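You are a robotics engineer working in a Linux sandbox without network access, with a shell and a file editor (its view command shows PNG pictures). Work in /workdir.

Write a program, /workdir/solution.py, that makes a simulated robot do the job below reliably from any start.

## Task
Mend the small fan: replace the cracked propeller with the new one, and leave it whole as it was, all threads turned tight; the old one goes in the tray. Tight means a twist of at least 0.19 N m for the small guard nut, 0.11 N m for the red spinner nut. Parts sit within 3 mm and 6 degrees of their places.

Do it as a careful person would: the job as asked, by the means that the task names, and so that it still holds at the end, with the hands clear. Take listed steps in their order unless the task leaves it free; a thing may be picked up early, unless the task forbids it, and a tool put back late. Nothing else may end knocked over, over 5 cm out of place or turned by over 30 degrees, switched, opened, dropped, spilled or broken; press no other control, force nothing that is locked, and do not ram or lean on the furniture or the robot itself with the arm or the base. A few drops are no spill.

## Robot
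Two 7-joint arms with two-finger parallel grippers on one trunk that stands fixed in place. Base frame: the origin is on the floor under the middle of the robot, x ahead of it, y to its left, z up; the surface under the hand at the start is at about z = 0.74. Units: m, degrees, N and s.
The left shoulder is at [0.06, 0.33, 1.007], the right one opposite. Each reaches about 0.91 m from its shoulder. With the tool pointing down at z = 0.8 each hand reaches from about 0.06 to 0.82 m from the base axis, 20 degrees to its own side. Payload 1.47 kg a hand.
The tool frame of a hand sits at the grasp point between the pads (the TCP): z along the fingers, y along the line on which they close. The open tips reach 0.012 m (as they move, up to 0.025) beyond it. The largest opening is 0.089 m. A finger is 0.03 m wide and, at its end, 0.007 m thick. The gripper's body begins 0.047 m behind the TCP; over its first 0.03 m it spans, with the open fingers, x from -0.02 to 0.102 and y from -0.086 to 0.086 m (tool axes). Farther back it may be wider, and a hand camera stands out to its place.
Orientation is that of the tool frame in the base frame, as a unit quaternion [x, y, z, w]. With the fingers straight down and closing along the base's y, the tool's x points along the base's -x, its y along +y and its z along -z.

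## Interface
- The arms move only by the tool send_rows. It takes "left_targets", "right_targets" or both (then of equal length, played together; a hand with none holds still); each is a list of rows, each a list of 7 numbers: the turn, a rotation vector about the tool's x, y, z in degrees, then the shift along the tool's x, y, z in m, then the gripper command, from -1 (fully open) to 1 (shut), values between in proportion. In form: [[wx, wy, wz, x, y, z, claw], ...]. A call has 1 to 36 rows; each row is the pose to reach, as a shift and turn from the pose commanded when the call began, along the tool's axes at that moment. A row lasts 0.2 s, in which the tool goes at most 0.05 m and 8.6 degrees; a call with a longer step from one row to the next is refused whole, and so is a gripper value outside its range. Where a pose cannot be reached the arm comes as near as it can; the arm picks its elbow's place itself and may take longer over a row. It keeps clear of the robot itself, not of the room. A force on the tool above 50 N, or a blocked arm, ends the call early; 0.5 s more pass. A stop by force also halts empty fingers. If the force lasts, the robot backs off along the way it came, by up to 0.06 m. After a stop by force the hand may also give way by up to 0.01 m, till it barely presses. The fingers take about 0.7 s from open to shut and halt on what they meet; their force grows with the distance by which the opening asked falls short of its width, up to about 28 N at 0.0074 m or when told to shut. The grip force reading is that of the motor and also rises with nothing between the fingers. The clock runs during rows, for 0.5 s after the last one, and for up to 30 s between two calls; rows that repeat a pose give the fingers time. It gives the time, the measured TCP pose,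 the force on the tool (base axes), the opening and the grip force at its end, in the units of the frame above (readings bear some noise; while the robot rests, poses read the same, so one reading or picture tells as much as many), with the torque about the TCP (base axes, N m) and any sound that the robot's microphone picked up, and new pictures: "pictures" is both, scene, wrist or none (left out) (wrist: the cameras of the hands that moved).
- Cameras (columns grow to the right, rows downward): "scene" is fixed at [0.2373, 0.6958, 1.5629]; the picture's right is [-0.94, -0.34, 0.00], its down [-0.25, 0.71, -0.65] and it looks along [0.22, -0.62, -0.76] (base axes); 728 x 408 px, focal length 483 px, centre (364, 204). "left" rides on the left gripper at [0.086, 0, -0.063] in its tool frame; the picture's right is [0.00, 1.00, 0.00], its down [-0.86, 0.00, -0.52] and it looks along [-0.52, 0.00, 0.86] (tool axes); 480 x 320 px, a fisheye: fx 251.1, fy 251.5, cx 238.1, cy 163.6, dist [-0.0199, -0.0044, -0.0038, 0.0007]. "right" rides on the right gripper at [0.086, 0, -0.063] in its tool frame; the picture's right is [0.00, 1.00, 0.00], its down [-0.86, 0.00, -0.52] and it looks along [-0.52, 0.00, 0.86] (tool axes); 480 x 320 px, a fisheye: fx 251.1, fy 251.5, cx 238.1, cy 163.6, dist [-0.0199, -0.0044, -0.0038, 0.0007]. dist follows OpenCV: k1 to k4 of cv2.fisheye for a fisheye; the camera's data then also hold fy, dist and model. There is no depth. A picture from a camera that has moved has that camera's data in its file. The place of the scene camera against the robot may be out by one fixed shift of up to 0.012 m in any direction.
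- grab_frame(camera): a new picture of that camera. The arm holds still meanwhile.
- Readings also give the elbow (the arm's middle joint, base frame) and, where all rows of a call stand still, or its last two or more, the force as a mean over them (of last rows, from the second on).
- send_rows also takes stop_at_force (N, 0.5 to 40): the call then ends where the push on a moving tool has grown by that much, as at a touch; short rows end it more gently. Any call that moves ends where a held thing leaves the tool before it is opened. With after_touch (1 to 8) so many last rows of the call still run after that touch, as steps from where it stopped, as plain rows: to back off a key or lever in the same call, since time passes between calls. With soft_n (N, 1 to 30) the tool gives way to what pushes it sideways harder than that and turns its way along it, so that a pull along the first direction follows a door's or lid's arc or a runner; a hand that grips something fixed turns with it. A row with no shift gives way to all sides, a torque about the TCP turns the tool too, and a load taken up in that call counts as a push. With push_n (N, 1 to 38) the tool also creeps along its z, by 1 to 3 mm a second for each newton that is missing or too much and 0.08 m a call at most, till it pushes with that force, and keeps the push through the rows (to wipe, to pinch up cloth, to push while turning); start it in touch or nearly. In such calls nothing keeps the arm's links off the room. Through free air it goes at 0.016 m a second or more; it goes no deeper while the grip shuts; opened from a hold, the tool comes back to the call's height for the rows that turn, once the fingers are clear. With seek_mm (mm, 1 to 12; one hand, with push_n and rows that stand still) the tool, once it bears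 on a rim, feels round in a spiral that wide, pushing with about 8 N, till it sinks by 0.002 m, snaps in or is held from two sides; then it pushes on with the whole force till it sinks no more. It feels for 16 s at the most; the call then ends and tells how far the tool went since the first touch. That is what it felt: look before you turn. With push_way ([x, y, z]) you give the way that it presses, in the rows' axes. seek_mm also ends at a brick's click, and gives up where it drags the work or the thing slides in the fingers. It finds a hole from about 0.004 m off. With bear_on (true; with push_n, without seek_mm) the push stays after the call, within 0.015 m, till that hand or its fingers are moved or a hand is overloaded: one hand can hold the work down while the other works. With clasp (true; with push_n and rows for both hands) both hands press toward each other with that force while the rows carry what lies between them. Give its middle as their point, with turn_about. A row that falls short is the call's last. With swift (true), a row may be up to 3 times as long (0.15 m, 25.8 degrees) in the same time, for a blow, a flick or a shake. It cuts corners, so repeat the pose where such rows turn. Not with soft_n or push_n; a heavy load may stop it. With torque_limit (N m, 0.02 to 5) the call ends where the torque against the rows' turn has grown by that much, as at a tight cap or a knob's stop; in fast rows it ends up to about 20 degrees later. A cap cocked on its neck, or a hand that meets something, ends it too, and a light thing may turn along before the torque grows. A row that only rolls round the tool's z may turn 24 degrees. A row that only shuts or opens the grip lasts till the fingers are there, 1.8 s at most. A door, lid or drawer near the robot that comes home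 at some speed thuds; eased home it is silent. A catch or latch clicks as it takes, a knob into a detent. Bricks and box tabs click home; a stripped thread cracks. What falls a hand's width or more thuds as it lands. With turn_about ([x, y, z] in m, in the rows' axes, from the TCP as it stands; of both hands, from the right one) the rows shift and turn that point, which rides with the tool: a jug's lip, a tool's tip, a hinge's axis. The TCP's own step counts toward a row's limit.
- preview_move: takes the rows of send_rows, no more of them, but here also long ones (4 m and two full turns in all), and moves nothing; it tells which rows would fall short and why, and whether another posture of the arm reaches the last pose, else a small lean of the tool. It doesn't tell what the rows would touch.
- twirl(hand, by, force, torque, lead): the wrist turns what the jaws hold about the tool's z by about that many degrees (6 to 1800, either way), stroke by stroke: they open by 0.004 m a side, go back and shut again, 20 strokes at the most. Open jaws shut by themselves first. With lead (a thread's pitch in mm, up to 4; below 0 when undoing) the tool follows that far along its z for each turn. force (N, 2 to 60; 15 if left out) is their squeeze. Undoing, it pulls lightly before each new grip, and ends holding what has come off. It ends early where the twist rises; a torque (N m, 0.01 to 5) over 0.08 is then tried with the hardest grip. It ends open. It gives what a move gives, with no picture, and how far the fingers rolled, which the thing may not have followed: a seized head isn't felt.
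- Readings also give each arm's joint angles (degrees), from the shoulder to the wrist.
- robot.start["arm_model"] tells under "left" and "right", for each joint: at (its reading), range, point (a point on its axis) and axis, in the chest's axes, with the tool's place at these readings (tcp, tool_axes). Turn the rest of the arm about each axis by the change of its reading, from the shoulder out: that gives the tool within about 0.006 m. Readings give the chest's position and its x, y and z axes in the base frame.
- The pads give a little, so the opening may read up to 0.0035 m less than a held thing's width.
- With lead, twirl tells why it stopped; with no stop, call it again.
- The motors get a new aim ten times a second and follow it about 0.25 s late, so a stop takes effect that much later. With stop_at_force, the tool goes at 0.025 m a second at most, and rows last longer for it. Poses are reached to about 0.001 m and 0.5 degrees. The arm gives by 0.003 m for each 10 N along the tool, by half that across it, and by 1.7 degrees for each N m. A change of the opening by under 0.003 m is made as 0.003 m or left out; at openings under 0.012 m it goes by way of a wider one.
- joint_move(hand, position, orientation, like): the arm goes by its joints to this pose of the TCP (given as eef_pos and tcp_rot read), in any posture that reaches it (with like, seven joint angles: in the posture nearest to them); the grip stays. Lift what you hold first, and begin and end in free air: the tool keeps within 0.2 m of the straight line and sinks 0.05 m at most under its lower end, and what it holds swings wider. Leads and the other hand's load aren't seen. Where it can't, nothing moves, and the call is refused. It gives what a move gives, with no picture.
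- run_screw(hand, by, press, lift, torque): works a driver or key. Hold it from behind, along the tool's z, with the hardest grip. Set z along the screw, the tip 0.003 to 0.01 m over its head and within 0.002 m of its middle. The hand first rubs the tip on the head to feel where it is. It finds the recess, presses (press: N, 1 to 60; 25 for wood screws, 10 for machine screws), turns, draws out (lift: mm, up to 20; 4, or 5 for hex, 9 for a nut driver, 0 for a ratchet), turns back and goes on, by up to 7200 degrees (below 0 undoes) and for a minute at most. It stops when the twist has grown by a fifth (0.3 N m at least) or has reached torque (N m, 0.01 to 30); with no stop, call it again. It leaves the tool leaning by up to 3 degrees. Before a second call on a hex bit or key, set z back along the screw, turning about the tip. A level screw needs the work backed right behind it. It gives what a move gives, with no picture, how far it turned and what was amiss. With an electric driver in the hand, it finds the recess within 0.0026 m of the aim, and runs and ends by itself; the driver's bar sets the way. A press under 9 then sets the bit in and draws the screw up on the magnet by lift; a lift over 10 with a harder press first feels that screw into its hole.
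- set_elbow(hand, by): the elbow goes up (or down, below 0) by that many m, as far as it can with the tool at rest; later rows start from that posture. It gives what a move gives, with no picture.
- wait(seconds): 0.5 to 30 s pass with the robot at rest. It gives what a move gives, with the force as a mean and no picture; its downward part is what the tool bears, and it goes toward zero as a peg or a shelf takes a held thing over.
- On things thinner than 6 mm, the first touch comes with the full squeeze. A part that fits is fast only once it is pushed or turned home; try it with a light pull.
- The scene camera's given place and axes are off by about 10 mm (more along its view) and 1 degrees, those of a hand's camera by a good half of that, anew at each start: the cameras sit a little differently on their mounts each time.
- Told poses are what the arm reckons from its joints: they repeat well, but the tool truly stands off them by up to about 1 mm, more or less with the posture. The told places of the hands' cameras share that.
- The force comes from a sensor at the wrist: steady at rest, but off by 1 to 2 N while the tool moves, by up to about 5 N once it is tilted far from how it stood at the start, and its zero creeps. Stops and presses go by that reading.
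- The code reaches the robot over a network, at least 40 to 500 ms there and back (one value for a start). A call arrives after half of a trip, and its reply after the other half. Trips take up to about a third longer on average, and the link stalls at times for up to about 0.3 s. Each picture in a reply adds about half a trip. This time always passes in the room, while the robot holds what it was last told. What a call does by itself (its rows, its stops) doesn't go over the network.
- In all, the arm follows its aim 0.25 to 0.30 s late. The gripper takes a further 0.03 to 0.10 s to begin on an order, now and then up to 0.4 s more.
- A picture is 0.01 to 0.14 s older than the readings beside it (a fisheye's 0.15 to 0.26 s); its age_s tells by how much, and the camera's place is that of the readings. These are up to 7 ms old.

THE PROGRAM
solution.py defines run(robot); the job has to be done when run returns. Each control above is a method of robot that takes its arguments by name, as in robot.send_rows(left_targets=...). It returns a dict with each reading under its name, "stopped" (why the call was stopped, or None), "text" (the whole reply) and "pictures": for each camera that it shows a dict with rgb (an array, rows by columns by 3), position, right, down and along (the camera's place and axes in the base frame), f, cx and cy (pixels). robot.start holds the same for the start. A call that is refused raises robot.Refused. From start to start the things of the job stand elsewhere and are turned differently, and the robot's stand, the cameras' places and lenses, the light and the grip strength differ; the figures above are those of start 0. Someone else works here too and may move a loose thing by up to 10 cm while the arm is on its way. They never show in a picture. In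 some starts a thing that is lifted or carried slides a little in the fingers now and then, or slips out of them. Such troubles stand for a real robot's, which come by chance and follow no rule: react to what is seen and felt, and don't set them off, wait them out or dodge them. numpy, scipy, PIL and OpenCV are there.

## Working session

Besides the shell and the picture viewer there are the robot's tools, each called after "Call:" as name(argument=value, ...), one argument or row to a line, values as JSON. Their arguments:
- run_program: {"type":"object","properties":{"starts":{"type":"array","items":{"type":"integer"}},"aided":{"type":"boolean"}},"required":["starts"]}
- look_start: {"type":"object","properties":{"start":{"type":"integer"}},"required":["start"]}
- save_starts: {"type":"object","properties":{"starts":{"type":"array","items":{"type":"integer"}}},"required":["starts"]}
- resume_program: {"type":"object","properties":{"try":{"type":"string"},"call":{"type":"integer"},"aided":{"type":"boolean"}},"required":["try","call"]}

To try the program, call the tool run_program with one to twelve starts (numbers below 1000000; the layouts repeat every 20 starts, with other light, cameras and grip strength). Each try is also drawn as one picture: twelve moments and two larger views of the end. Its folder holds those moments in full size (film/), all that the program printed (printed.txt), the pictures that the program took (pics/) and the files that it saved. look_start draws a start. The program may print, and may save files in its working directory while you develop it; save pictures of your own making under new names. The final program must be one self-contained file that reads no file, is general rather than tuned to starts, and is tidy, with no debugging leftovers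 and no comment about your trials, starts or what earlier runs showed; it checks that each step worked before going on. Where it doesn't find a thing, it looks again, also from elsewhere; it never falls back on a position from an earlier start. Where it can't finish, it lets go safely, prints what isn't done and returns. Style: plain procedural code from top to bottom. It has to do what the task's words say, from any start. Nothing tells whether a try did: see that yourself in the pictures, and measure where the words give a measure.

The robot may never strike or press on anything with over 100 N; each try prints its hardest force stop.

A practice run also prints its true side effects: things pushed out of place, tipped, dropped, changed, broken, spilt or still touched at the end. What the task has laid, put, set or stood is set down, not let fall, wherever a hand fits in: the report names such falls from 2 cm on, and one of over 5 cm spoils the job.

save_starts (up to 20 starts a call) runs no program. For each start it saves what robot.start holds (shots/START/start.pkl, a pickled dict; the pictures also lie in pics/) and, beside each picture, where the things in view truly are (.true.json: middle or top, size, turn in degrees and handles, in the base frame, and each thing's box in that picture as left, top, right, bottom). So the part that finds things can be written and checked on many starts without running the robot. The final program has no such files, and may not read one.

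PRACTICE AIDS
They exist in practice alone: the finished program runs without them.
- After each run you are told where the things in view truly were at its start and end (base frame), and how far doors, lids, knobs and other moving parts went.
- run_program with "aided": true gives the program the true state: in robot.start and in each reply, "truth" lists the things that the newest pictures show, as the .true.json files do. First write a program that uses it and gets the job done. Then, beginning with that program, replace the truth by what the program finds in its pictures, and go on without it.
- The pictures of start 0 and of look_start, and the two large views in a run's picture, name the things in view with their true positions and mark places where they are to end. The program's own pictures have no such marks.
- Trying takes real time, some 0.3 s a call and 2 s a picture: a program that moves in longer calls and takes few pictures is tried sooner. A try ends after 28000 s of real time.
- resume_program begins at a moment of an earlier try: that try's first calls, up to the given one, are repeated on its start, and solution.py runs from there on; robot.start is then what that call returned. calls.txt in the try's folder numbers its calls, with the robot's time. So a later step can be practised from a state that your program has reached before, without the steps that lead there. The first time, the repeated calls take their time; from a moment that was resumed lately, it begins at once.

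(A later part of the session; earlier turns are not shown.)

```bash
cd /workdir && cat src/60_fallen.py src/80_run.py src/90_dev.py
```

```text
# ---------------------------------------------------------------- fetching what has fallen

LOW_LEAN = 65               # with this lean the fingers take a thing off the table so as to turn it by a right angle
LEAST_SPAN = 0.2            # an arm folded tighter than this may not get the fingers to lean so far
TURNING = 0.13              # height at which the hand turns a small thing
FREE_RADIUS = 0.22          # this far from the fan's axis the hand has room to take a propeller
RIM_DROOP = 14              # the guard tilts by this much in a grip on its rim


def patch_votes(picture, thing, cells):
    """How strongly the picture shows, at each cell, a patch of the thing's colour that is short in all directions."""
    measure, least, most, usual = thing['patch']
    image = picture[measure]
    long = []
    for way in unit(np.arange(0, 180, 11.25))[:, :2] * (most // 2):
        line = cv2.line(np.zeros((most, most), np.uint8), np.int32(np.round(most // 2 - way)).tolist(),
                        np.int32(np.round(most // 2 + way)).tolist(), 1)
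        long.append(cv2.morphologyEx(image, cv2.MORPH_OPEN, line))
    disc = cv2.getStructuringElement(cv2.MORPH_ELLIPSE, (least, least))
    patches = cv2.morphologyEx(image - np.max(long, 0), cv2.MORPH_OPEN, disc)
    patches = cv2.GaussianBlur(patches, (0, 0), max(1.3, least / 2.5))
    ground = cv2.blur(np.float32(picture[thing['ground'][0]] > thing['ground'][1]), (most, most))
    patches *= np.minimum(ground / 0.6, 1) ** 2 / usual
    return np.nan_to_num(sample(dict(picture, patches=patches), 'patches', cells)).astype(np.float32)


def search(*looks, decoys=(), middle=None):
    """Where a thing is that the hand has just lost: the place on which pictures from several sides agree.

    It may have several `looks`, and may lie round another `middle` than where it was lost. Nothing counts under
    or within the radius of the `decoys`, which are given as top and radius.
    """
    state['tray'] = locate_tray(work_with(RIGHT))
    around = level(state['lost'], state['table'])
    hand = work_with(min(SHOULDER, key=lambda hand: apart(around, SHOULDER[hand])))
    area = grid(around if middle is None else middle, looks[0]['roll'], 0.003)
    layers = [np.stack([area + up(height) for height in np.arange(*thing['heights'], 0.005)]) for thing in looks]
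    cells = np.concatenate(layers)
    possible = cells[..., 1] < state['fan'][hand][1] + 0.62
    for top, radius in decoys:
        possible &= (apart(cells, top) > radius) | (cells[..., 2] > top[2] + 0.04)
    votes = []
    for side, needed in ((None, 0.75), (hand, 0.72), (OTHER[hand], 0.66)):
        for picture in survey(work_with(side)) if side else views_round(hand, around):
            votes.append(np.concatenate([patch_votes(picture, thing, layer) for thing, layer in zip(looks, layers)]))
        ranked = np.sort(votes, 0)
        agreed = possible * (ranked[-3] + 0.2 * ranked[-5:].sum(0))
        print('done: search', looks[0]['name'], agreed.max(), best_cell(cells, agreed))
        if agreed.max() > needed:
            return best_cell(cells, agreed)
    raise Missing(f"the fallen {looks[0]['name']} was not found")


def plan_grab(thing, grips):
    """Of these grips (hand, TCP, rotation, drawback) the one with most room; ways that have failed come last."""
    body = hand_points(thing['opening'] + 0.016)
    best = -0.018, None
    for hand, goal, rotation, drawback in grips:
        if not can_hold(hand, goal, rotation):
            continue
        back = -rotation.apply([0, 0, 0.07])
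        way = goal + np.array([0 * back, back / 2, back, back + up(0.04), back + up(0.08)])
        on_fan = goal[2] > state['table'] + 0.095
        score = 0 if on_fan else min(clearance(way[:, None] + rotation.apply(body)).min(), 0.012)
        score -= drawback + 0.00001 * abs(winding(hand, goal, facing_of(rotation)) - 180)
        score -= 0.01 * sum(abs(wrap(facing_of(rotation) - failed, 180)) < 35 for failed in state['failed'])
        if score > best[0]:
            best = score, (hand, goal, rotation)
    if best[1] is None:
        raise Trouble(f"the fingers cannot get at the fallen {thing['name']}")
    print('done: grab', best[0], best[1][0], facing_of(best[1][2]), best[1][2].apply([0, 0, 1]))
    return best[1]


def grips_on_small(point):
    """Ways to take a pin or the spinner nut with the fingertips."""
    ways = (0, 0), (0, -0.009), (0, 0.009), (-28, 0), (25, 0), (LOW_LEAN, 0)
    for hand, facing, (lean, slide) in product((RIGHT, LEFT), range(0, 360, 15), ways):
        rotation = down(facing, lean)
        goal = point - rotation.apply([slide - 0.009 * np.sin(np.radians(lean)), 0, TIP - 0.006])
        if lean < LOW_LEAN or 30 <= abs(wrap(facing - outward(hand, goal))) <= 100:
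            yield hand, goal, rotation, 0.00006 * abs(lean) + 0.2 * abs(slide) + 0.004 * (hand == LEFT)


def grips_on_flat(hand, thing, top, tilt, facings, leans=(0,)):
    """Ways to take a guard or propeller by its middle when it lies with this tilt."""
    for facing, lean in product(facings, leans):
        rotation = tilt * down(facing, lean)
        goal = top + tilt.apply(up(thing['above'] - TIP + 0.0001 * abs(lean))) - rotation.apply([0, 0, TIP])
        yield hand, goal, within_reach(hand, goal, rotation), 0.0002 * abs(lean)


def grab(thing, point, grips):
    """Grip a fallen thing in the best of these ways and lift it."""
    hand, goal, rotation = plan_grab(thing, grips)
    back = -rotation.apply([0, 0, 0.07])
    set_fingers(work_with(hand), thing['opening'] + 0.016)
    reach(hand, goal + back, down(facing_of(rotation)))
    move(hand, goal + back + up(0.08), rotation=rotation)
    if not shift(hand, goal + back - place(hand), step=0.005, stop_at_force=4):
        if shift(hand, goal - place(hand), step=0.003, stop_at_force=3):
            shift(hand, up(0.0015))
    if np.linalg.norm(place(hand) - goal) > 0.011 or not 0.004 < set_fingers(hand, 0) < thing['width'] + 0.014:
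        state['failed'].append(facing_of(rotation))
        set_fingers(hand, thing['opening'] + 0.016)
        shift(hand, back, up(0.08))
        raise Trouble(f"the fingers did not get the fallen {thing['name']}")
    state['failed'].clear()
    note_held(hand, point)
    lift(hand, thing, back if thing in (PIN, SPINNER) else back / 2)


def lay(hand, thing, point, rotation, height=None):
    """Put the held thing down, however it is held, with the noted place on it over the point."""
    goal = point - rotation.apply(state['held'])
    height = height or CLEAR + 0.4 * thing['radius']
    move(hand, level(place(hand), max(place(hand)[2], state['table'] + height)))
    travel(hand, level(goal, state['table'] + height), rotation, height, step=0.03, hold=0)
    move(hand, goal + up(0.03 + 0.3 * thing['radius']), rotation=rotation, step=0.03, hold=1)
    if reading(hand, 'opening') < 0.003:
        raise Slipped(f"the {thing['name']} slipped out")
    touch(hand, goal[2] - 0.02, 6 if thing in (OLD_PROPELLER, NEW_PROPELLER) else 3, step=0.003)
    let_go(hand, dict(thing, opening=reading(hand, 'opening') + 0.014), 0.06)
    state['lost'] = state['at'][thing['name']] = point


# ---------------------------------------------------------------- a fallen guard

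def guard_pose(pictures, badge):
    """The fallen guard's tilt, by the best fit to its bright rim, and the direction of its tabs before that tilt."""
    tilts = grid(np.zeros(3), 66, 1.5)
    tilts = Rotation.from_rotvec(tilts[apart(tilts, 0) < 66], degrees=True)
    rings = np.array([0.119, 0.133])[:, None, None] * unit(np.arange(0, 360, 8)) - up(0.0575)
    rings = badge + np.einsum('nij,rkj->rnki', tilts.as_matrix(), rings)
    scores = 0
    for picture in pictures:
        ridges = cv2.morphologyEx(picture['white'], cv2.MORPH_TOPHAT, np.ones((9, 9), np.uint8)).clip(0, 0.45)
        ridges = cv2.GaussianBlur(cv2.dilate(ridges, np.ones((3, 3))), (0, 0), 1.5)
        rim, beyond = sample(dict(picture, ridges=ridges), 'ridges', rings)
        scores += np.nansum(rim - beyond, 1)
    tilt = tilts[scores.argmax()]
    tabs = badge + tilt.apply(0.13 * unit(np.arange(360)) - up(BADGE_TOP - TAB_TOP))
    white = np.array([sample(picture, 'white', tabs) for picture in pictures])
    white = np.nansum((white - np.maximum(np.roll(white, 10, 1), np.roll(white, -10, 1))).clip(-0.2, 0.4), 0)
    return tilt, sum(np.roll(white, by) for by in range(-3, 4)).reshape(3, -1).sum(0).argmax()


def take_by_rim(hand, boss):
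    """Grip the overturned guard's rim on the near side, between two tabs, and lift it."""
    off = boss - state['fan'][hand]
    set_fingers(work_with(hand), 0.055)
    for angle in (180, 155, 205, 130):
        rotation = down(angle + 90)
        goal = level(boss + 0.117 * unit(angle), state['table'] + GUARD['height'] + TIP - 0.018)
        if not can_hold(hand, goal, rotation) or clearance(goal + rotation.apply(hand_points(0.055))).min() < 0:
            continue
        reach(hand, goal, rotation)
        move(hand, goal + up(0.05), rotation=rotation)
        if not lower(hand, goal, step=0.003) and 0.004 < set_fingers(hand, 0) < 0.013:
            note_held(hand, goal)
            out = max(0, 0.15 + GUARD['radius'] - apart(off, 0)) * unit(bearing(off))
            return shift(hand, up(0.04), out + [-0.03, 0, 0.02], step=0.008)
        let_go(hand, dict(GUARD, opening=0.055), 0.08)
    raise Trouble('the fingers did not get the rim of the overturned front guard')


def turn_guard_over(boss):
    """Pass the overturned guard from the left hand, by its rim, to the right one, by its boss; lay it on the fan."""
    take_by_rim(LEFT, boss)
    meet = np.array([0.40, 0.06, state['table'] + 0.46])
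    move(LEFT, level(place(LEFT), meet[2] - 0.1), meet, rotation=down(RIM_DROOP - 90), step=0.03)
    move(LEFT, meet, rotation=down(RIM_DROOP - 90, 90), hold=2)
    badge, rotation = meet + [0.118, -0.066, 0], down(90, 90)
    set_fingers(RIGHT, 0.07)
    reach(RIGHT, badge - [0, 0.25, 0], down(90))
    move(RIGHT, badge - rotation.apply([0.05, 0, 0.1]), rotation=rotation, hold=2)
    picture, upright = look(RIGHT), down(90) * rotation.inv()
    picture.update(position=upright.apply(picture['position']), axes=upright.as_matrix() @ picture['axes'])
    badge = find_round(picture, BADGE_MARK, upright.apply(badge), 0.04)
    if badge is not None:
        move(RIGHT, upright.inv().apply(badge) - rotation.apply([0, 0, 0.05]), hold=1)
        shift(RIGHT, rotation.apply([0, 0, 0.06]), step=0.002, stop_at_force=2)
    if badge is None or abs(set_fingers(RIGHT, 0) - GUARD['width']) > 0.003:
        set_fingers(RIGHT, 0.07)
        shift(RIGHT, [0, -0.1, 0])
        rest(RIGHT)
        raise Trouble('the right hand did not get the front guard')
    set_fingers(LEFT, 0.04)
    shift(LEFT, attitude(LEFT).apply([0, 0, -0.12]))
    state.update(held=up(GUARD['above']), taken=(state['fan'][RIGHT] + up(BADGE_TOP + GUARD['above']), down(90)))
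    move(work_with(RIGHT), place(RIGHT), rotation=down(90))
    lay(RIGHT, GUARD, state['fan'][RIGHT] + up(BADGE_TOP), down(90))


def recover_guard():
    """Lay the front guard on its spot, by way of the fan if it is overturned or the spot has proved bad."""
    fan, rotation = state['fan'][LEFT], down(state['lugs'][0] + 300)
    for _ in range(3):
        badge = search(GUARD, OVERTURNED_GUARD, decoys=[(fan + up(HUB_FOOT), 0.112)], middle=fan + [0, 0.25, 0])
        if badge[2] < fan[2] + OVERTURNED_GUARD['heights'][1]:
            turn_guard_over(badge)
            continue
        if apart(badge, fan) < 0.03:
            state['spot'] = spot_for_guard(work_with(LEFT))
        tilt, tabs = guard_pose(list(views_round(work_with(LEFT), badge)), badge)
        grips = grips_on_flat(LEFT, GUARD, badge, tilt, tabs + 300 + THIRDS)
        grab(GUARD, badge, [(hand, goal, turned, 0.00004 * abs(wrap(facing_of(turned) - facing_of(rotation))))
                            for hand, goal, turned, _ in grips])
        if apart(badge, state['spot']) > 0.015 and set_down(LEFT, GUARD, state['spot'], rotation, HIGH):
            return
        lay(LEFT, GUARD, fan + up(BADGE_TOP), rotation)
    raise Trouble('there is no room for the front guard')


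# ---------------------------------------------------------------- a fallen propeller

def move_propeller(hand, thing, hub, goal, turns):
    """Fetch a propeller and lay it with its hub at the goal and a blade in one of these directions.

    One that stands high beside the fan leans against it.
    """
    rotation = down(facing_at(work_with(hand), hub, 100))
    reach(hand, hub, rotation)
    picture = view_from(hand, hub, rotation, [0, 0, 0.17])
    ring = hub + 0.013 * unit(np.arange(0, 360, 10))
    unlike = sum(np.abs(picture[measure] - np.nanmedian(sample(picture, measure, ring)))
                 for measure in ('green', 'warm'))
    turn = blade_turn(dict(picture, like=-unlike.clip(0.1, 0.4)), 'like', hub)
    off, slant = hub - state['fan'][hand], np.hypot(HUB_HEIGHT, 0.88 * thing['radius'])
    lean = np.degrees(np.arcsin(min(off[2] / slant, 0.97)) - np.arcsin(HUB_HEIGHT / slant))
    tilt = Rotation.from_rotvec(unit(bearing(off) + 90) * lean * (apart(off, 0) > 0.1 and lean > 18), degrees=True)
    grab(thing, hub, grips_on_flat(hand, thing, hub, tilt, turn + np.arange(0, 360, 60), (0, -25)))
    square = spin(-turn) * tilt.inv() * attitude(hand)
    facing = best_facing(hand, goal, facing_of(square) + turns)
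    lay(hand, thing, goal, spin(facing - facing_of(square)) * square)


def back_on_shaft(hand):
    """Whether the propeller that was lost over the shaft has slid right down on it."""
    fan = state['fan'][hand]
    if apart(state['lost'], fan) > 0.02:
        return False
    reach(work_with(hand), fan, down(facing_at(hand, fan, 180)))
    return hub_seated(hand)


def recover_old_propeller():
    if back_on_shaft(RIGHT):
        return take_old_propeller_off()
    hub = search(OLD_PROPELLER, decoys=[(hole, 0.035) for hole in state['holes']])
    foot, facing = spot_in_tray(RIGHT)
    move_propeller(RIGHT, OLD_PROPELLER, hub, foot + up(HUB_HEIGHT), facing + THIRDS)


def discard_old_propeller():
    if OLD_PROPELLER['name'] not in state['at']:
        attempt(take_old_propeller_off, recover_old_propeller)
    attempt(check_tray, recover_old_propeller, again=True)


def lay_new_propeller_back(hub):
    goal = state['at'][NEW_PROPELLER['name']]
    off = goal - state['fan'][LEFT]
    goal = goal + max(0, FREE_RADIUS - apart(off, 0)) * unit(bearing(off))
    move_propeller(LEFT, NEW_PROPELLER, hub, goal, np.arange(0, 360, 15))


def recover_new_propeller():
    """Lay the new propeller back where it was, unless it has fallen into its seat or flat on the open table."""
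    state['fitted'] = back_on_shaft(LEFT)
    if not state['fitted']:
        hub = search(NEW_PROPELLER)
        if hub[2] > state['table'] + HUB_HEIGHT + 0.006 or apart(hub, state['fan'][LEFT]) < FREE_RADIUS:
            lay_new_propeller_back(hub)


# ---------------------------------------------------------------- a fallen spinner nut or pin
< truncated lines 278-298 >
...ing)
    if best[1] is None:
        raise Trouble('there is no room to turn a fallen thing')
    print('done: turning spot', best[0], best[1][0] - fan, best[1][1])
    return best[1]


def lie_of(hand, thing, spot, facing):
    """Look straight down on a small thing: the picture, its middle and the direction of its axis (None if upright)."""
    picture = view_from(hand, spot, down(facing), [0.07, 0, 0.1])
    cells = grid(spot, 0.07, 0.0005)
    values = np.where(within_tray(cells) < -0.02, sample(picture, thing['mark'][0], cells), np.nan)
    plain, most = np.nanpercentile(values, [50, 99.6])
    points = cells[largest_patch(values > 0.4 * plain + 0.6 * most)]
    if most - plain < 0.58 or len(points) < 500:
        raise Trouble(f"the {thing['name']} is not where it was put")
    middle = points.mean(0)
    spreads, axes = np.linalg.eigh(np.cov(points[:, :2].T))
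    print('done: lie', len(points), most - plain, np.sqrt(spreads), middle)
    if spreads[1] < 1.22 ** 2 * spreads[0]:
        return picture, middle, None
    if thing is SPINNER:
        return picture, middle, facing + wrap(bearing(axes[:, 0]) - facing, 180)
    axis = bearing(axes[:, 1] * np.sum(((points - middle)[:, :2] @ axes[:, 1]) ** 3))
    return picture, middle - 0.0033 * unit(axis), axis


def grip_small(hand, thing, middle, rotation, offset):
    """Come down beside a small thing until the fingertips are just off the table; True if they then grip it."""
    goal = level(middle, state['table']) + offset
    set_fingers(hand, thing['opening'] + 0.006)
    move(hand, level(goal, state['table'] + TURNING))
    move(hand, place(hand), rotation=rotation)
    move(hand, goal + up(0.035), rotation=rotation, hold=1)
    lower(hand, goal, 0.004)
    shift(hand, up(0.0015))
    if place(hand)[2] > goal[2] + 0.006 or abs(set_fingers(hand, 0) - thing['width']) > 0.004:
        let_go(hand, thing, 0.08)
        return False
    note_held(hand, middle)
    shift(hand, up(0.04))
    return True


def turn_small(thing, spot, facing):
    """Lay the held pin or spinner nut on the spot and turn it by right angles until its right end is up.

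    The spinner nut then stands on the table; a pin is left in the right hand, which leans by LOW_LEAN - 90.
    """
    hand = state['hand']
    if hand == LEFT:
        lay(hand, thing, state['fan'][hand] + [-0.175, -0.09, 0.008], down(180))
        raise Trouble(f"the {thing['name']} was passed to the other hand")
    lay(hand, thing, spot, down(facing))
    for _ in range(10):
        picture, middle, axis = lie_of(hand, thing, spot, facing)
        top = level(middle, state['table'] + SPINNER_HEIGHT)
        if thing is SPINNER and axis is None and find_round(picture, HOLE_MARK, top, 0.005) is None:
            state['at'][thing['name']] = top
            return
        ahead = facing if axis is None else axis
        if abs(wrap(ahead - facing)) > 15:
            across = best_facing(hand, middle, (ahead, ahead + 180))
            if grip_small(hand, thing, middle, down(across), up(TIP)):
                lay(hand, thing, spot, down(across + facing - ahead), TURNING)
        elif grip_small(hand, thing, middle, down(ahead, LOW_LEAN), up(0.0245) - 0.018 * unit(ahead)):
            if thing is PIN and axis is not None:
                state['held'] -= attitude(hand).inv().apply(PIN_HEAD / 2 * unit(ahead))
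                return
            lay(hand, thing, spot, down(facing, LOW_LEAN - 90), TURNING)
    raise Trouble(f"the {thing['name']} could not be turned upright")


def uncover_spinner():
    """Take off the propeller under which the spinner nut may have come to lie; False if none is on the shaft."""
    lost = state['lost']
    if OLD_PROPELLER['name'] not in state['at']:
        discard_old_propeller()
    elif state['fitted']:
        state['fitted'] = False
        attempt(partial(lay_new_propeller_back, state['fan'][LEFT] + up(HUB_FOOT + HUB_HEIGHT)), recover_new_propeller)
    else:
        return False
    state['lost'] = lost
    return True


def recover_spinner():
    """Stand the spinner nut on the table, wherever it has come to rest."""
    fan = state['fan'][RIGHT]
    try:
        point = search(SPINNER)
    except Missing:
        if not uncover_spinner():
            raise
        point = search(SPINNER)
    if apart(point, fan) < 0.008 and point[2] > fan[2] + SPINNER_FOOT:
        hand = work_with(RIGHT)
        reach(hand, point, down(facing_at(hand, fan, 180)))
        return take_spinner_off(feel_height(hand, level(fan, fan[2] + SHAFT_TOP + SPINNER_HEIGHT), 0.018))
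    if apart(point, fan) < GUARD_RADIUS and 0.08 < point[2] - fan[2] < SPINNER_FOOT and uncover_spinner():
        point = search(SPINNER)
    spot, facing = spot_for_turning()
    grab(SPINNER, point, grips_on_small(point))
    turn_small(SPINNER, spot, facing)


def upright_pin(hand, mouth, rotation):
    """From two views, the top of a pin that stands upright in the hole with this mouth, or None."""
    top = mouth + up(PIN_HEAD + 0.005)
    set_fingers(hand, 0.06)
    reach(hand, top, rotation)
    sights = []
    for offset in ([0.06, 0, 0.09], [-0.015, 0, 0.065], [0.02, 0.055, 0.09], [0.02, -0.055, 0.09]):
        picture = view_from(hand, top, rotation, offset)
        seen = find_round(picture, PIN_MARK, top, 0.01)
        if seen is not None:
            ray = camera(picture)[0] - seen
            sights.append((seen, ray / ray[2]))
        if len(sights) == 2:
            break
    else:
        return None
    (first, steep), (second, flat) = sights
    top = first + steep * ((second - first) @ (steep - flat)) / np.sum((steep - flat) ** 2)
    near = unit(bearing(flat))
    wall, beyond = sample(picture, 'black', top + np.array([PIN_RADIUS * near - up(PIN_HEAD / 2), -0.0103 * near]))
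    print('done: upright pin', top - mouth, wall, beyond)
    return top if beyond < wall - 0.7 and apart(top, mouth) < 0.004 else None


def take_off_lug(pin):
    """Close the fingers just over the pin's lug, where it may lie askew in its hole; True if they lift it."""
    hand, rotation = work_with(pin['hand']), down(pin['angle'], pin['lean'])
    set_fingers(hand, 0.04)
    reach(hand, pin['grip'], rotation)
    move(hand, pin['grip'] + up(0.025), rotation=rotation)
    if lower(hand, pin['grip'] + up(0.001)):
        shift(hand, up(0.002))
    if not 0.004 < set_fingers(hand, 0) < 0.026:
        let_go(hand, dict(PIN, opening=0.04))
        return False
    note_held(hand, pin['home'] - up(PIN_HEAD / 2))
    shift(hand, up(0.036), step=0.004)
    return True


def recover_pin(pin):
    """Stand a pin that has slipped out in its hole of the block."""
    hand, at_lug = work_with(pin['hand']), apart(state['lost'], pin['home']) < 0.08
    if at_lug:
        top = upright_pin(hand, pin['home'] - up(PIN_HEAD), down(pin['angle'], pin['lean']))
        if top is not None:
            return park_pin(pin, top)
    if apart(state['lost'], pin['hole']) < 0.08:
        top = upright_pin(hand, pin['hole'], pin['way'][-1][1])
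        if top is not None and top[2] < pin['hole'][2] + PIN_HEAD + 0.004:
            return
        if top is not None:
            return stand_pin(take_from_block(pin, top), pin, pin['way'][-1][1], 1.0)
    spot, facing = spot_for_turning()
    if not (at_lug and 'grip' in pin and take_off_lug(pin)):
        others = [(other['hole'], 0.017) for other in state['pins'] if other is not pin]
        point = search(PIN, decoys=others + state['decoys'])
        grab(PIN, point, grips_on_small(point))
    turn_small(PIN, spot, facing)
    row = bearing(state['holes'][2] - state['holes'][0])
    rotations = [down(row + turn, LOW_LEAN - 90) for turn in (90, 270, 60, 120, 240, 300)]
    over = pin['hole'] + up(0.03)

    def room_for_hand(rotation):
        body = over + rotation.apply(hand_points(0.03)[20:] - state['held'])
        gap = clearance(body[body[:, 2] > over[2] + 0.015]).min()
        return can_hold(RIGHT, over, rotation), round(min(0.015, gap), 3)

    rotation = max(rotations, key=room_for_hand)
    move(RIGHT, level(place(RIGHT), state['table'] + 0.15), rotation=down(facing_of(attitude(RIGHT))))
    carry(RIGHT, PIN, pin['hole'] + up(0.1), rotation, 0.2)
    stand_pin(RIGHT, pin, rotation, 0.3)


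# ---------------------------------------------------------------- the job

def get_bearings():
    """Find the fan, its pins and the pin block, and set both cameras right."""
    hand = work_with(RIGHT)
    views = calibrate(hand, find_fan(hand))
    state['lugs'] = pin_bearings(views, state['fan'][hand])
    state['holes'] = locate_block(hand)
    calibrate(work_with(LEFT), state['fan'][RIGHT] + up(BADGE_TOP))
    state['pins'] = [plan_pin(angle, hole) for angle, hole in zip(state['lugs'], state['holes'])]


def park_pins():
    """Stand the pins in the block. One that gets lost may lie under the new propeller and is looked for later."""
    for pin in state['pins']:
        try:
            attempt(partial(park_pin, pin), partial(recover_pin, pin))
        except Missing:
            if 'grip' not in pin:
                raise
            pin['lost'] = state['lost']


def fit_spinner_on_propeller():
    """Fit the spinner nut, and before it the new propeller if that had to come off again."""
    attempt(fit_new_propeller, recover_new_propeller, again=True)
    fit_spinner()


def fit_pins():
    """Press the pins home, the one that was drawn last first. One that gets lost is looked for after the others."""
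    waiting = sorted(state['pins'][::-1], key=lambda pin: 'lost' in pin)
    while waiting:
        pin = waiting.pop(0)
        recover = partial(recover_pin, pin)
        try:
            if 'lost' in pin:
                state['lost'] = pin['lost']
                attempt(recover, recover)
            attempt(partial(fit_pin, pin), recover, again=True)
        except Missing:
            if 'lost' in pin:
                raise
            pin['lost'] = state['lost']
            waiting.append(pin)


def run(robot):
    """Do the steps in their order; if one cannot be done, let go safely and say what is left."""
    state.clear()
    state.update(robot=robot, now=robot.start, hand=RIGHT, table=NOMINAL_TABLE, fan={}, at={}, failed=[], decoys=[],
                 fitted=False, opening={LEFT: FULL_OPENING, RIGHT: FULL_OPENING},
                 mount={LEFT: np.zeros(6), RIGHT: np.zeros(6)}, gains={LEFT: np.ones(3), RIGHT: np.ones(3)})
    steps = [
        ('find the fan and the pin block', partial(attempt, get_bearings)),
        ('draw the guard pins', park_pins),
        ('take the front guard off', partial(attempt, take_guard_off, recover_guard)),
        ('take the spinner nut off', partial(attempt, take_spinner_off, recover_spinner)),
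        ('lay the cracked propeller in the tray', discard_old_propeller),
        ('tighten the guard nut', partial(attempt, tighten_guard_nut)),
        ('fit the new propeller', partial(attempt, fit_new_propeller, recover_new_propeller, again=True)),
        ('fit and tighten the spinner nut', partial(attempt, fit_spinner_on_propeller, recover_spinner, again=True)),
        ('fit the front guard', partial(attempt, fit_guard, recover_guard, again=True)),
        ('press the guard pins home', fit_pins),
    ]
    try:
        while steps:
            steps[0][1]()
            steps.pop(0)
        print('The fan is mended.')
    except (Trouble, robot.Refused) as trouble:
        print(f"Stopped: {trouble}. Not done: {'; '.join(name for name, _ in steps)}.")
    for action, hand in ((put_back, state['hand']), (rest, state['hand']), (rest, RIGHT), (rest, LEFT)):
        with suppress(Trouble, robot.Refused):
            action(hand)


# ======================= dev wrapper =======================
import pickle, sys, builtins, traceback, time as _time
_real_run = globals().get('experiment', None) or run
_LOG = open('log.txt', 'w')
def log(*a):
    _LOG.write(' '.join(str(np.round(x, 4).tolist()) if isinstance(x, (np.ndarray, float, np.floating)) else str(x) for x in a) + '\n'); _LOG.flush()
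def print(*a):
    log('PRINT t=%s' % state.get('now', {}).get('time'), *a)
    if not str(a[0]).startswith('done:'): builtins.print(*a)
def _stack():
    out = []; f = sys._getframe(2)
    while f and f.f_code.co_name not in ('run', 'experiment'):
        if f.f_code.co_name not in ('send', 'follow', 'call', '<listcomp>', 'attempt', '<genexpr>'): out.append(f.f_code.co_name)
        f = f.f_back
    return '/'.join(out[::-1])
class _Proxy:
    def __init__(s, r): s.r = r; s.start = r.start; s.Refused = r.Refused; s.n = 0; s.k = 0
    def __getattr__(s, name):
        def call(**k):
            s.k += 1
            where = _stack()
            slip = name == 'send_rows' and 'inject' in globals() and inject(k, where)
            r = getattr(s.r, name)(**k)
            if slip:
                s.r.wait(seconds=2); r = dict(r); r['text'] += '\nINJECTED: the held thing left the tool'
            if name == 'grab_frame':
                cam = k['camera']; s.n += 1
                pic = dict(r['pictures'][cam])
                pickle.dump(dict(pic=pic, hand=cam, truth=r.get('truth'), where=where, mount=state.get('mount'), gains=state.get('gains'), fan=state.get('fan'), lost=state.get('lost'), spot=state.get('spot'), at=state.get('at'), pins=state.get('pins'), blades=state.get('blades'), holes=state.get('holes'), lugs=state.get('lugs'), tray=state.get('tray'), table=state['table'],
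                                 r={a: b for a, b in state.get('now', {}).items() if a not in ('pictures', 'truth', 'arm_model')}), open('p%03d.pkl' % s.n, 'wb'))
                state['truth'] = r.get('truth')
                log('#%d pic p%03d %s %s' % (s.k, s.n, cam, where))
                return r
            h = k.get('hand') or ('left' if 'left_targets' in k else 'right' if 'right_targets' in k else state.get('last_hand', 'left'))
            state['last_hand'] = h
            extra = [l.replace("the force on the tool changed by as much as was asked; the commanded pose now lies on the row's line, as far along as the tool got", 'TOUCH')[:170] for l in r['text'].split('\n') if not l.startswith(('time', 'left_', 'right_', 'chest', 'left joints', 'right joints', 'stops so far'))]
            q = Rotation.from_quat(r[h + '_tcp_rot']); z = q.apply([0, 0, 1])
            log('#%d t%.1f %s %s %s' % (s.k, r['time'], h[0].upper(), where, '' if name == 'send_rows' else name), 'p', np.array(r[h + '_eef_pos']), 'fac %.1f tilt %.1f' % (wrap(facing_of(q)), np.degrees(np.arccos(min(1, -z[2])))), 'F', r[h + '_wrist_force'], 'Tz', r[h + '_torque'][2], 'w', r[h + '_opening'], 'J %d %d %d %d' % tuple(np.array(r[h + '_joint angles'])[[0, 1, 2, 6]]), extra or '')
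            return r
        return call
def run(robot):
    try:
        _real_run(_Proxy(robot))
    except Exception as e:
        log(traceback.format_exc()); builtins.print('CRASH', repr(e)[:200])
```

```bash
cd /workdir && grep -n "fit_pin\|PRINT" runs/048_start508/log.txt | cut -c1-260 | sed -n '1,140p' | tail -110
```

```text
411:#404 t1208.9 R fit_pins/recover_pin/upright_pin/view_from/travel/move  p [0.5494, -0.0894, 0.9895] fac -120.1 tilt 0.2 F [0.7, -0.8, -0.3] Tz 0.03 w 0.0601 J 17 13 9 147 
412:#405 t1210.5 R fit_pins/recover_pin/upright_pin/view_from/travel/move  p [0.5493, -0.0902, 0.9809] fac -120.7 tilt 0.3 F [0.8, -0.8, -0.1] Tz 0.02 w 0.0601 J 17 14 9 148 
413:#406 pic p064 right fit_pins/recover_pin/upright_pin/view_from/look
414:#407 t1213.0 R fit_pins/recover_pin/upright_pin/view_from/travel/move  p [0.4547, -0.0337, 0.9885] fac -120.7 tilt 0.4 F [0.8, -0.7, -0.2] Tz 0.01 w 0.0601 J 23 3 13 158 
415:#408 t1214.5 R fit_pins/recover_pin/upright_pin/view_from/travel/move  p [0.4554, -0.0338, 0.981] fac -120.2 tilt 0.1 F [0.9, -0.4, 0.4] Tz 0.03 w 0.0601 J 23 4 13 157 
416:#409 pic p065 right fit_pins/recover_pin/upright_pin/view_from/look
417:#410 t1216.7 R fit_pins/recover_pin/spot_for_turning/locate_tray/survey/set_fingers  p [0.4554, -0.0338, 0.981] fac -120.2 tilt 0.2 F [0.6, -0.3, 0.1] Tz 0.02 w 0.0889 J 23 4 13 157 
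418:#411 t1218.1 R fit_pins/recover_pin/spot_for_turning/locate_tray/survey/reach/move  p [0.4551, -0.0342, 1.0486] fac -120.2 tilt 0.3 F [0.8, -0.7, -0.3] Tz 0.02 w 0.0889 J 23 2 13 157 
419:#412 t1222.2 R fit_pins/recover_pin/spot_for_turning/locate_tray/survey/reach joint_move p [0.6053, -0.269, 1.0983] fac -0.2 tilt 0.2 F [0.6, -1.1, -0.2] Tz 0.03 w 0.0889 J 4 15 2 6 
420:#413 pic p066 right fit_pins/recover_pin/spot_for_turning/locate_tray/survey/look
421:#414 t1227.1 R fit_pins/recover_pin/spot_for_turning/locate_tray/survey/reach joint_move p [0.4553, -0.2682, 1.0774] fac 170.1 tilt 0.3 F [0.9, -0.5, 0.4] Tz 0.02 w 0.0889 J 38 -17 -24 -154 
422:#415 pic p067 right fit_pins/recover_pin/spot_for_turning/locate_tray/survey/look
423:#416 t1228.9 R fit_pins/recover_pin/spot_for_turning/survey/set_fingers  p [0.4554, -0.2682, 1.0776] fac 170.0 tilt 0.3 F [0.9, -0.6, 0.2] Tz 0.02 w 0.0889 J 38 -17 -24 -154 
424:#417 t1233.2 R fit_pins/recover_pin/spot_for_turning/survey/reach joint_move p [0.6056, -0.2688, 1.0981] fac -0.0 tilt 0.3 F [0.8, -0.6, 0.0] Tz 0.02 w 0.0889 J 8 15 -3 5 
425:#418 pic p068 right fit_pins/recover_pin/spot_for_turning/survey/look
426:#419 t1238.1 R fit_pins/recover_pin/spot_for_turning/survey/reach joint_move p [0.4546, -0.2685, 1.0771] fac 170.1 tilt 0.1 F [0.6, -0.6, -0.4] Tz 0.03 w 0.0889 J 39 -17 -25 -154 
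427:#420 pic p069 right fit_pins/recover_pin/spot_for_turning/survey/look
428:#421 t1241.5 R fit_pins/recover_pin/spot_for_turning/survey/reach joint_move p [0.5556, -0.1183, 1.0974] fac 90.0 tilt 0.2 F [0.7, -0.9, -0.1] Tz 0.03 w 0.0889 J 22 13 0 -66 
429:#422 pic p070 right fit_pins/recover_pin/spot_for_turning/survey/look
430:#423 t1246.3 R fit_pins/recover_pin/spot_for_turning/survey/reach joint_move p [0.555, -0.3491, 1.1173] fac -90.2 tilt 0.2 F [0.7, -0.6, -0.2] Tz 0.02 w 0.0889 J 15 4 -18 86 
431:#424 pic p071 right fit_pins/recover_pin/spot_for_turning/survey/look
432:PRINT t=1246.3 done: turning spot 0.13 [-0.138, -0.472, 0.008] 42.8
433:#425 t1249.2 R fit_pins/recover_pin/take_off_lug/set_fingers  p [0.5551, -0.3487, 1.1172] fac -90.0 tilt 0.2 F [0.9, -0.3, -0.2] Tz 0.01 w 0.0403 J 15 4 -18 86 
434:#426 t1251.6 R fit_pins/recover_pin/take_off_lug/reach joint_move p [0.4902, -0.0813, 1.0486] fac -120.5 tilt 0.2 F [0.8, -0.6, 0.2] Tz 0.04 w 0.0403 J 33 3 -3 150 
435:#427 t1253.0 R fit_pins/recover_pin/take_off_lug/move  p [0.4898, -0.0819, 0.9885] fac -120.5 tilt 0.2 F [0.6, -0.6, 0.1] Tz 0.02 w 0.0403 J 32 4 -2 150 
436:#428 t1256.4 R fit_pins/recover_pin/take_off_lug/move  p [0.4899, -0.082, 0.927] fac -120.5 tilt 0.2 F [1.1, -0.5, -0.2] Tz 0.02 w 0.0403 J 32 7 -2 150 
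437:#429 t1258.7 R fit_pins/recover_pin/take_off_lug/lower/shift  p [0.4899, -0.0818, 0.9071] fac -120.5 tilt 0.1 F [0.8, -0.6, -0.2] Tz 0.02 w 0.0403 J 32 8 -2 150 
438:#430 t1260.5 R fit_pins/recover_pin/take_off_lug/lower/shift  p [0.4908, -0.0824, 0.9042] fac -120.5 tilt 0.2 F [1.0, -0.5, 0.3] Tz 0.02 w 0.0403 J 32 9 -2 150 
439:#431 t1262.0 R fit_pins/recover_pin/take_off_lug/set_fingers  p [0.4908, -0.0824, 0.9043] fac -120.5 tilt 0.5 F [1.1, -0.7, 0.0] Tz 0.03 w 0.0 J 32 9 -2 149 
440:#432 t1263.6 R fit_pins/recover_pin/take_off_lug/let_go/set_fingers  p [0.4908, -0.0824, 0.9043] fac -120.5 tilt 0.5 F [1.1, -0.7, -0.2] Tz 0.03 w 0.04 J 32 9 -2 149 
441:#433 t1265.1 R fit_pins/recover_pin/take_off_lug/let_go/shift  p [0.4908, -0.0823, 0.9387] fac -120.5 tilt 0.3 F [0.5, -0.7, -0.1] Tz 0.03 w 0.04 J 32 6 -2 150 
442:#434 t1266.9 R fit_pins/recover_pin/search/locate_tray/survey/set_fingers  p [0.4909, -0.082, 0.9387] fac -120.5 tilt 0.3 F [0.6, -0.7, 0.4] Tz 0.03 w 0.0889 J 32 6 -2 150 
443:#435 t1268.5 R fit_pins/recover_pin/search/locate_tray/survey/reach/move  p [0.4903, -0.0824, 1.049] fac -120.4 tilt 0.3 F [0.6, -0.9, -0.5] Tz 0.02 w 0.0889 J 32 3 -2 150 
444:#436 t1272.4 R fit_pins/recover_pin/search/locate_tray/survey/reach joint_move p [0.6049, -0.2682, 1.0982] fac 0.2 tilt 0.1 F [0.8, -1.0, 0.1] Tz 0.02 w 0.0889 J 9 15 -4 5 
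445:#437 pic p072 right fit_pins/recover_pin/search/locate_tray/survey/look
446:#438 t1277.3 R fit_pins/recover_pin/search/locate_tray/survey/reach joint_move p [0.4546, -0.2685, 1.0775] fac 170.1 tilt 0.1 F [0.5, -0.7, -0.3] Tz 0.02 w 0.0889 J 39 -17 -25 -154 
447:#439 pic p073 right fit_pins/recover_pin/search/locate_tray/survey/look
448:#440 t1279.1 R fit_pins/recover_pin/search/views_round/set_fingers  p [0.4548, -0.2687, 1.078] fac 170.0 tilt 0.1 F [0.8, -0.5, 0.0] Tz 0.02 w 0.0889 J 39 -17 -25 -154 
449:#441 t1283.2 R fit_pins/recover_pin/search/views_round/reach joint_move p [0.5055, -0.0998, 1.0492] fac 27.3 tilt 0.1 F [1.0, -0.9, 0.1] Tz 0.02 w 0.0889 J 36 4 -9 0 
450:#442 pic p074 right fit_pins/recover_pin/search/views_round/look
451:#443 t1286.9 R fit_pins/recover_pin/search/views_round/reach joint_move p [0.4312, -0.0838, 1.049] fac 127.3 tilt 0.1 F [0.7, -0.8, -0.1] Tz 0.02 w 0.0889 J 38 -6 -4 -93 
452:#444 pic p075 right fit_pins/recover_pin/search/views_round/look
453:#445 t1292.4 R fit_pins/recover_pin/search/views_round/reach joint_move p [0.4767, -0.1712, 1.0492] fac -72.9 tilt 0.1 F [0.4, -0.9, 0.0] Tz 0.02 w 0.0889 J 20 -6 0 93 
454:#446 pic p076 right fit_pins/recover_pin/search/views_round/look
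455:#447 t1296.0 R fit_pins/recover_pin/search/views_round/reach joint_move p [0.39, -0.1597, 1.0493] fac 27.1 tilt 0.1 F [1.1, -0.8, -0.2] Tz 0.02 w 0.0889 J 28 -21 -1 0 
456:#448 pic p077 right fit_pins/recover_pin/search/views_round/look
457:#449 t1300.3 R fit_pins/recover_pin/search/views_round/reach joint_move p [0.3446, -0.0964, 1.0491] fac 167.1 tilt 0.2 F [1.1, -0.9, -0.1] Tz 0.02 w 0.0889 J 40 -21 -1 -127 
458:#450 pic p078 right fit_pins/recover_pin/search/views_round/look
459:#451 t1307.2 R fit_pins/recover_pin/search/views_round/reach joint_move p [0.4154, -0.2336, 1.0489] fac -112.8 tilt 0.2 F [0.8, -0.5, -0.3] Tz 0.02 w 0.0889 J 12 -21 2 127 
460:#452 pic p079 right fit_pins/recover_pin/search/views_round/look
461:PRINT t=1307.2 done: search pin 1.0880000591278076 [0.4677, -0.1381, 0.7471]
462:PRINT t=1307.2 done: grab 0.0104 right 15.0 [0.4082, 0.1094, -0.9063]
463:#453 t1309.5 R fit_pins/recover_pin/grab/set_fingers  p [0.4153, -0.2335, 1.0489] fac -112.7 tilt 0.2 F [1.0, -0.6, -0.2] Tz 0.02 w 0.0367 J 12 -21 2 127 
464:#454 t1312.9 R fit_pins/recover_pin/grab/reach joint_move p [0.4347, -0.1467, 1.0494] fac 15.1 tilt 0.2 F [0.4, -0.3, -0.1] Tz 0.02 w 0.0364 J 27 -12 0 11 
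465:#455 t1314.2 R fit_pins/recover_pin/grab/move  p [0.4347, -0.1466, 0.9797] fac 14.8 tilt 12.3 F [0.8, -0.4, 0.3] Tz 0.05 w 0.0367 J 26 -19 0 14 
466:#456 t1318.0 R fit_pins/recover_pin/grab/move  p [0.4346, -0.1474, 0.9097] fac 15.2 tilt 25.0 F [0.9, -0.7, 0.3] Tz 0.09 w 0.0364 J 22 -18 4 21 
467:#457 t1322.2 R fit_pins/recover_pin/grab/shift  p [0.4339, -0.1465, 0.8297] fac 15.1 tilt 25.1 F [0.6, -0.8, 0.2] Tz 0.09 w 0.0364 J 2 -3 18 44 
468:#458 t1328.2 R fit_pins/recover_pin/grab/shift  p [0.4629, -0.1393, 0.7679] fac 15.1 tilt 25.1 F [1.2, -1.3, 0.6] Tz 0.13 w 0.0367 J 1 16 14 97 ['stopped in row 24 (right hand): TOUCH']
469:#459 t1329.4 R fit_pins/recover_pin/grab/shift  p [0.4628, -0.1395, 0.7702] fac 15.1 tilt 25.1 F [0.5, -0.8, -0.1] Tz 0.08 w 0.0364 J 1 15 14 96 
470:#460 t1330.7 R fit_pins/recover_pin/grab/set_fingers  p [0.4631, -0.1399, 0.7695] fac 15.1 tilt 25.1 F [0.9, -0.4, 0.5] Tz 0.06 w 0.0256 J 1 15 14 96 
471:#461 t1333.7 R fit_pins/recover_pin/grab/lift/shift  p [0.4341, -0.1472, 0.8333] fac 15.2 tilt 25.4 F [0.7, -0.5, -0.5] Tz 0.06 w 0.0252 J 3 -4 17 42 
472:#462 t1335.7 R fit_pins/recover_pin/turn_small/lay/move  p [0.4345, -0.1466, 1.0008] fac 15.4 tilt 25.3 F [0.9, -0.8, -0.1] Tz 0.09 w 0.0252 J 23 -28 3 16 
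473:#463 t1338.6 R fit_pins/recover_pin/turn_small/lay/travel/move  p [0.4198, -0.4378, 1.0014] fac 42.7 tilt 0.1 F [1.3, -0.4, -0.1] Tz 0.02 w 0.0252 J 19 -23 -31 -48 
474:#464 t1339.9 R fit_pins/recover_pin/turn_small/lay/move  p [0.4203, -0.4374, 0.9741] fac 42.7 tilt 0.0 F [1.2, -0.4, 0.3] Tz 0.02 w 0.0252 J 19 -21 -32 -48 
475:#465 t1347.8 R fit_pins/recover_pin/turn_small/lay/move  p [0.4204, -0.438, 0.8069] fac 42.7 tilt 0.2 F [0.6, -0.7, -0.2] Tz 0.02 w 0.0252 J 21 0 -37 -58 
476:#466 t1351.5 R fit_pins/recover_pin/turn_small/lay/touch/shift  p [0.4204, -0.4375, 0.7713] fac 42.7 tilt 0.2 F [1.0, -0.3, -0.3] Tz 0.02 w 0.0252 J 20 7 -35 -66 ['stopped in row 14 (right hand): TOUCH']
477:#467 t1352.9 R fit_pins/recover_pin/turn_small/lay/let_go/set_fingers  p [0.4203, -0.4375, 0.7712] fac 42.7 tilt 0.2 F [0.9, -0.3, -0.2] Tz 0.02 w 0.0392 J 20 7 -35 -66 
478:#468 t1354.8 R fit_pins/recover_pin/turn_small/lay/let_go/shift  p [0.4208, -0.4374, 0.8313] fac 42.7 tilt 0.2 F [1.1, -0.5, -0.1] Tz 0.03 w 0.0392 J 20 -5 -37 -55 
479:#469 t1357.0 R fit_pins/recover_pin/turn_small/lie_of/view_from/travel/move  p [0.3652, -0.4878, 0.989] fac 42.7 tilt 0.1 F [0.9, -0.5, -0.3] Tz 0.02 w 0.0392 J 13 -31 -34 -53 
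480:#470 t1364.0 R fit_pins/recover_pin/turn_small/lie_of/view_from/travel/move  p [0.3658, -0.4883, 0.8455] fac 42.6 tilt 0.1 F [0.8, -0.7, -0.4] Tz 0.03 w 0.0392 J 14 -16 -43 -56 
481:#471 pic p080 right fit_pins/recover_pin/turn_small/lie_of/view_from/look
482:PRINT t=1364.0 done: lie 1062 1.4962 [0.0037, 0.0064] [0.4184, -0.4443, 0.7457]
483:#472 t1366.0 R fit_pins/recover_pin/turn_small/grip_small/set_fingers  p [0.3658, -0.4883, 0.8456] fac 42.7 tilt 0.2 F [0.9, -0.7, -0.4] Tz 0.03 w 0.0274 J 14 -16 -43 -56 
484:#473 t1367.4 R fit_pins/recover_pin/turn_small/grip_small/move  p [0.4198, -0.4468, 0.8693] fac 42.6 tilt 0.2 F [1.2, -0.5, -0.2] Tz 0.03 w 0.0274 J 21 -11 -38 -52 
485:#474 t1370.8 R fit_pins/recover_pin/turn_small/grip_small/move  p [0.4202, -0.4468, 0.869] fac 127.3 tilt 0.1 F [0.9, -0.3, 0.2] Tz 0.02 w 0.0274 J 34 -14 -52 -133 
486:#475 t1374.7 R fit_pins/recover_pin/turn_small/grip_small/move  p [0.4201, -0.4472, 0.8001] fac 126.7 tilt 0.3 F [0.5, -0.2, 0.1] Tz 0.03 w 0.0274 J 39 2 -56 -147 
487:#476 t1377.8 R fit_pins/recover_pin/turn_small/grip_small/lower/shift  p [0.4207, -0.4464, 0.7697] fac 126.8 tilt 0.3 F [0.7, -0.6, -0.1] Tz 0.03 w 0.0274 J 34 10 -50 -158 
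488:#477 t1379.7 R fit_pins/recover_pin/turn_small/grip_small/lower/shift  p [0.4207, -0.4469, 0.7651] fac 126.7 tilt 0.3 F [0.9, -0.7, 0.1] Tz 0.03 w 0.0274 J 33 12 -48 -160 ['stopped in row 5 (right hand): TOUCH']
489:#478 t1380.9 R fit_pins/recover_pin/turn_small/grip_small/shift  p [0.4208, -0.4468, 0.766] fac 126.8 tilt 0.4 F [1.1, -0.6, -0.5] Tz 0.03 w 0.0274 J 33 11 -49 -159 
490:#479 t1382.2 R fit_pins/recover_pin/turn_small/grip_small/set_fingers  p [0.4201, -0.4476, 0.7661] fac 126.8 tilt 0.1 F [0.8, -0.6, 0.1] Tz 0.03 w 0.0148 J 34 11 -49 -159 
491:#480 t1383.9 R fit_pins/recover_pin/turn_small/grip_small/shift  p [0.4198, -0.4471, 0.8064] fac 126.7 tilt 0.1 F [1.1, -0.6, -0.3] Tz 0.02 w 0.0148 J 38 0 -56 -145 
492:#481 t1385.3 R fit_pins/recover_pin/turn_small/lay/move  p [0.4202, -0.4478, 0.869] fac 126.7 tilt 0.1 F [0.8, -0.5, -0.3] Tz 0.02 w 0.0148 J 34 -14 -52 -133 
493:#482 t1388.6 R fit_pins/recover_pin/turn_small/lay/travel/move  p [0.4168, -0.4396, 0.8692] fac 43.1 tilt 0.0 F [0.9, -0.5, -0.5] Tz 0.02 w 0.0148 J 20 -12 -37 -51 
494:#483 t1392.4 R fit_pins/recover_pin/turn_small/lay/move  p [0.4163, -0.4409, 0.8054] fac 43.1 tilt 0.0 F [0.6, -0.5, -0.5] Tz 0.02 w 0.0148 J 22 0 -39 -59 
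495:#484 t1396.4 R fit_pins/recover_pin/turn_small/lay/touch/shift  p [0.4172, -0.4412, 0.7659] fac 43.1 tilt 0.1 F [0.9, -0.6, 0.0] Tz 0.02 w 0.0148 J 24 8 -39 -69 ['stopped in row 16 (right hand): TOUCH']
496:#485 t1397.8 R fit_pins/recover_pin/turn_small/lay/let_go/set_fingers  p [0.4172, -0.4412, 0.7659] fac 42.6 tilt 0.1 F [0.7, -0.6, -0.1] Tz 0.03 w 0.0284 J 24 8 -39 -69 
497:#486 t1399.7 R fit_pins/recover_pin/turn_small/lay/let_go/shift  p [0.4167, -0.4416, 0.8258] fac 42.6 tilt 0.1 F [0.8, -0.6, 0.1] Tz 0.01 w 0.0284 J 24 -5 -42 -55 
498:#487 t1402.2 R fit_pins/recover_pin/turn_small/lie_of/view_from/travel/move  p [0.3653, -0.4883, 0.9889] fac 43.1 tilt 0.4 F [0.9, -1.1, -0.1] Tz 0.03 w 0.0284 J 14 -32 -35 -53 
499:#488 t1409.3 R fit_pins/recover_pin/turn_small/lie_of/view_from/travel/move  p [0.3656, -0.4879, 0.8457] fac 42.6 tilt 0.3 F [0.8, -0.5, -0.1] Tz 0.02 w 0.0284 J 16 -17 -45 -56 
500:#489 pic p081 right fit_pins/recover_pin/turn_small/lie_of/view_from/look
501:PRINT t=1409.3 done: lie 1052 1.5561 [0.0036, 0.0063] [0.4183, -0.4405, 0.7457]
502:#490 t1411.0 R fit_pins/recover_pin/turn_small/grip_small/set_fingers  p [0.3656, -0.488, 0.8457] fac 42.6 tilt 0.3 F [0.7, -0.6, 0.0] Tz 0.02 w 0.0284 J 16 -17 -45 -56 
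503:#491 t1412.4 R fit_pins/recover_pin/turn_small/grip_small/move  p [0.4032, -0.4548, 0.8693] fac 42.6 tilt 0.3 F [1.2, -0.6, -0.4] Tz 0.01 w 0.0284 J 21 -14 -41 -52 
504:#492 t1415.1 R fit_pins/recover_pin/turn_small/grip_small/move  p [0.403, -0.4553, 0.8689] fac 45.6 tilt 65.0 F [1.2, -0.4, -0.2] Tz 0.15 w 0.0284 J 37 -58 -95 -107 
505:#493 t1419.1 R fit_pins/recover_pin/turn_small/grip_small/move  p [0.4036, -0.456, 0.7989] fac 45.6 tilt 64.9 F [0.9, -0.2, 0.1] Tz 0.12 w 0.0284 J 47 -62 -110 -114 
506:#494 t1422.2 R fit_pins/recover_pin/turn_small/grip_small/lower/shift  p [0.4031, -0.455, 0.7685] fac 45.6 tilt 64.9 F [1.3, -0.3, 0.0] Tz 0.17 w 0.0284 J 51 -65 -116 -117 
507:#495 t1424.3 R fit_pins/recover_pin/turn_small/grip_small/lower/shift  p [0.4034, -0.4558, 0.7637] fac 45.6 tilt 65.0 F [0.9, 0.4, 0.0] Tz 0.08 w 0.0266 J 51 -65 -117 -118 ['stopped in row 6 (right hand): TOUCH']
508:#496 t1425.4 R fit_pins/recover_pin/turn_small/grip_small/shift  p [0.4033, -0.4562, 0.7652] fac 45.4 tilt 65.0 F [1.3, -0.2, 0.4] Tz 0.15 w 0.0274 J 51 -65 -116 -118 
509:#497 t1426.8 R fit_pins/recover_pin/turn_small/grip_small/set_fingers  p [0.4033, -0.4562, 0.7652] fac 45.4 tilt 65.0 F [1.4, -0.1, 0.3] Tz 0.16 w 0.0148 J 51 -65 -116 -118 
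510:#498 t1428.5 R fit_pins/recover_pin/turn_small/grip_small/shift  p [0.4034, -0.4555, 0.805] fac 45.4 tilt 65.0 F [0.9, -0.3, 0.2] Tz 0.12 w 0.0148 J 46 -62 -109 -113 
511:#499 t1431.3 R fit_pins/recover_pin/move  p [0.4042, -0.4566, 0.8897] fac 45.4 tilt 0.1 F [0.8, -0.8, 0.3] Tz 0.02 w 0.0148 J 20 -17 -39 -54 
512:#500 t1435.2 R fit_pins/recover_pin/carry/travel/move  p [0.4128, -0.2163, 0.9396] fac -0.2 tilt 25.1 F [0.6, -0.5, -0.2] Tz -0.01 w 0.0148 J 27 2 -13 12 
513:#501 t1440.3 R fit_pins/recover_pin/carry/travel/move  p [0.415, -0.2169, 0.8652] fac -0.4 tilt 24.7 F [0.6, -0.4, -0.1] Tz 0.0 w 0.0148 J 26 8 -12 9 
514:#502 t1443.4 R fit_pins/recover_pin/stand_pin/insert_pin/move  p [0.4135, -0.2162, 0.8189] fac -0.8 tilt 24.8 F [0.5, -0.5, -0.1] Tz -0.03 w 0.0148 J 26 13 -12 8 
515:#503 pic p082 right fit_pins/recover_pin/stand_pin/insert_pin/look
516:#504 t1445.6 R fit_pins/recover_pin/stand_pin/insert_pin/move  p [0.4144, -0.2161, 0.8049] fac -0.2 tilt 25.2 F [0.8, -1.1, -0.1] Tz -0.06 w 0.0148 J 25 15 -11 7 
517:#505 t1447.3 R fit_pins/recover_pin/stand_pin/insert_pin/feel_into/lower/shift  p [0.4142, -0.2166, 0.7961] fac -0.2 tilt 25.2 F [0.5, -0.4, 0.2] Tz -0.02 w 0.0148 J 25 16 -11 7 
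518:#506 t1450.7 R fit_pins/recover_pin/stand_pin/insert_pin/feel_into/lower/shift  p [0.4137, -0.2168, 0.7848] fac -0.2 tilt 25.2 F [0.7, -0.9, -0.1] Tz -0.04 w 0.0148 J 25 18 -11 7 
519:#507 t1452.7 R fit_pins/recover_pin/stand_pin/touch/shift  p [0.4148, -0.2169, 0.7813] fac -0.3 tilt 25.2 F [0.8, -0.5, -0.4] Tz -0.03 w 0.0148 J 27 18 -13 6 ['stopped in row 5 (right hand): TOUCH']
520:#508 t1454.0 R fit_pins/recover_pin/stand_pin/let_go/set_fingers  p [0.4148, -0.2169, 0.7813] fac -0.3 tilt 25.2 F [1.2, -0.7, -0.6] Tz -0.04 w 0.0295 J 27 18 -13 6 
```

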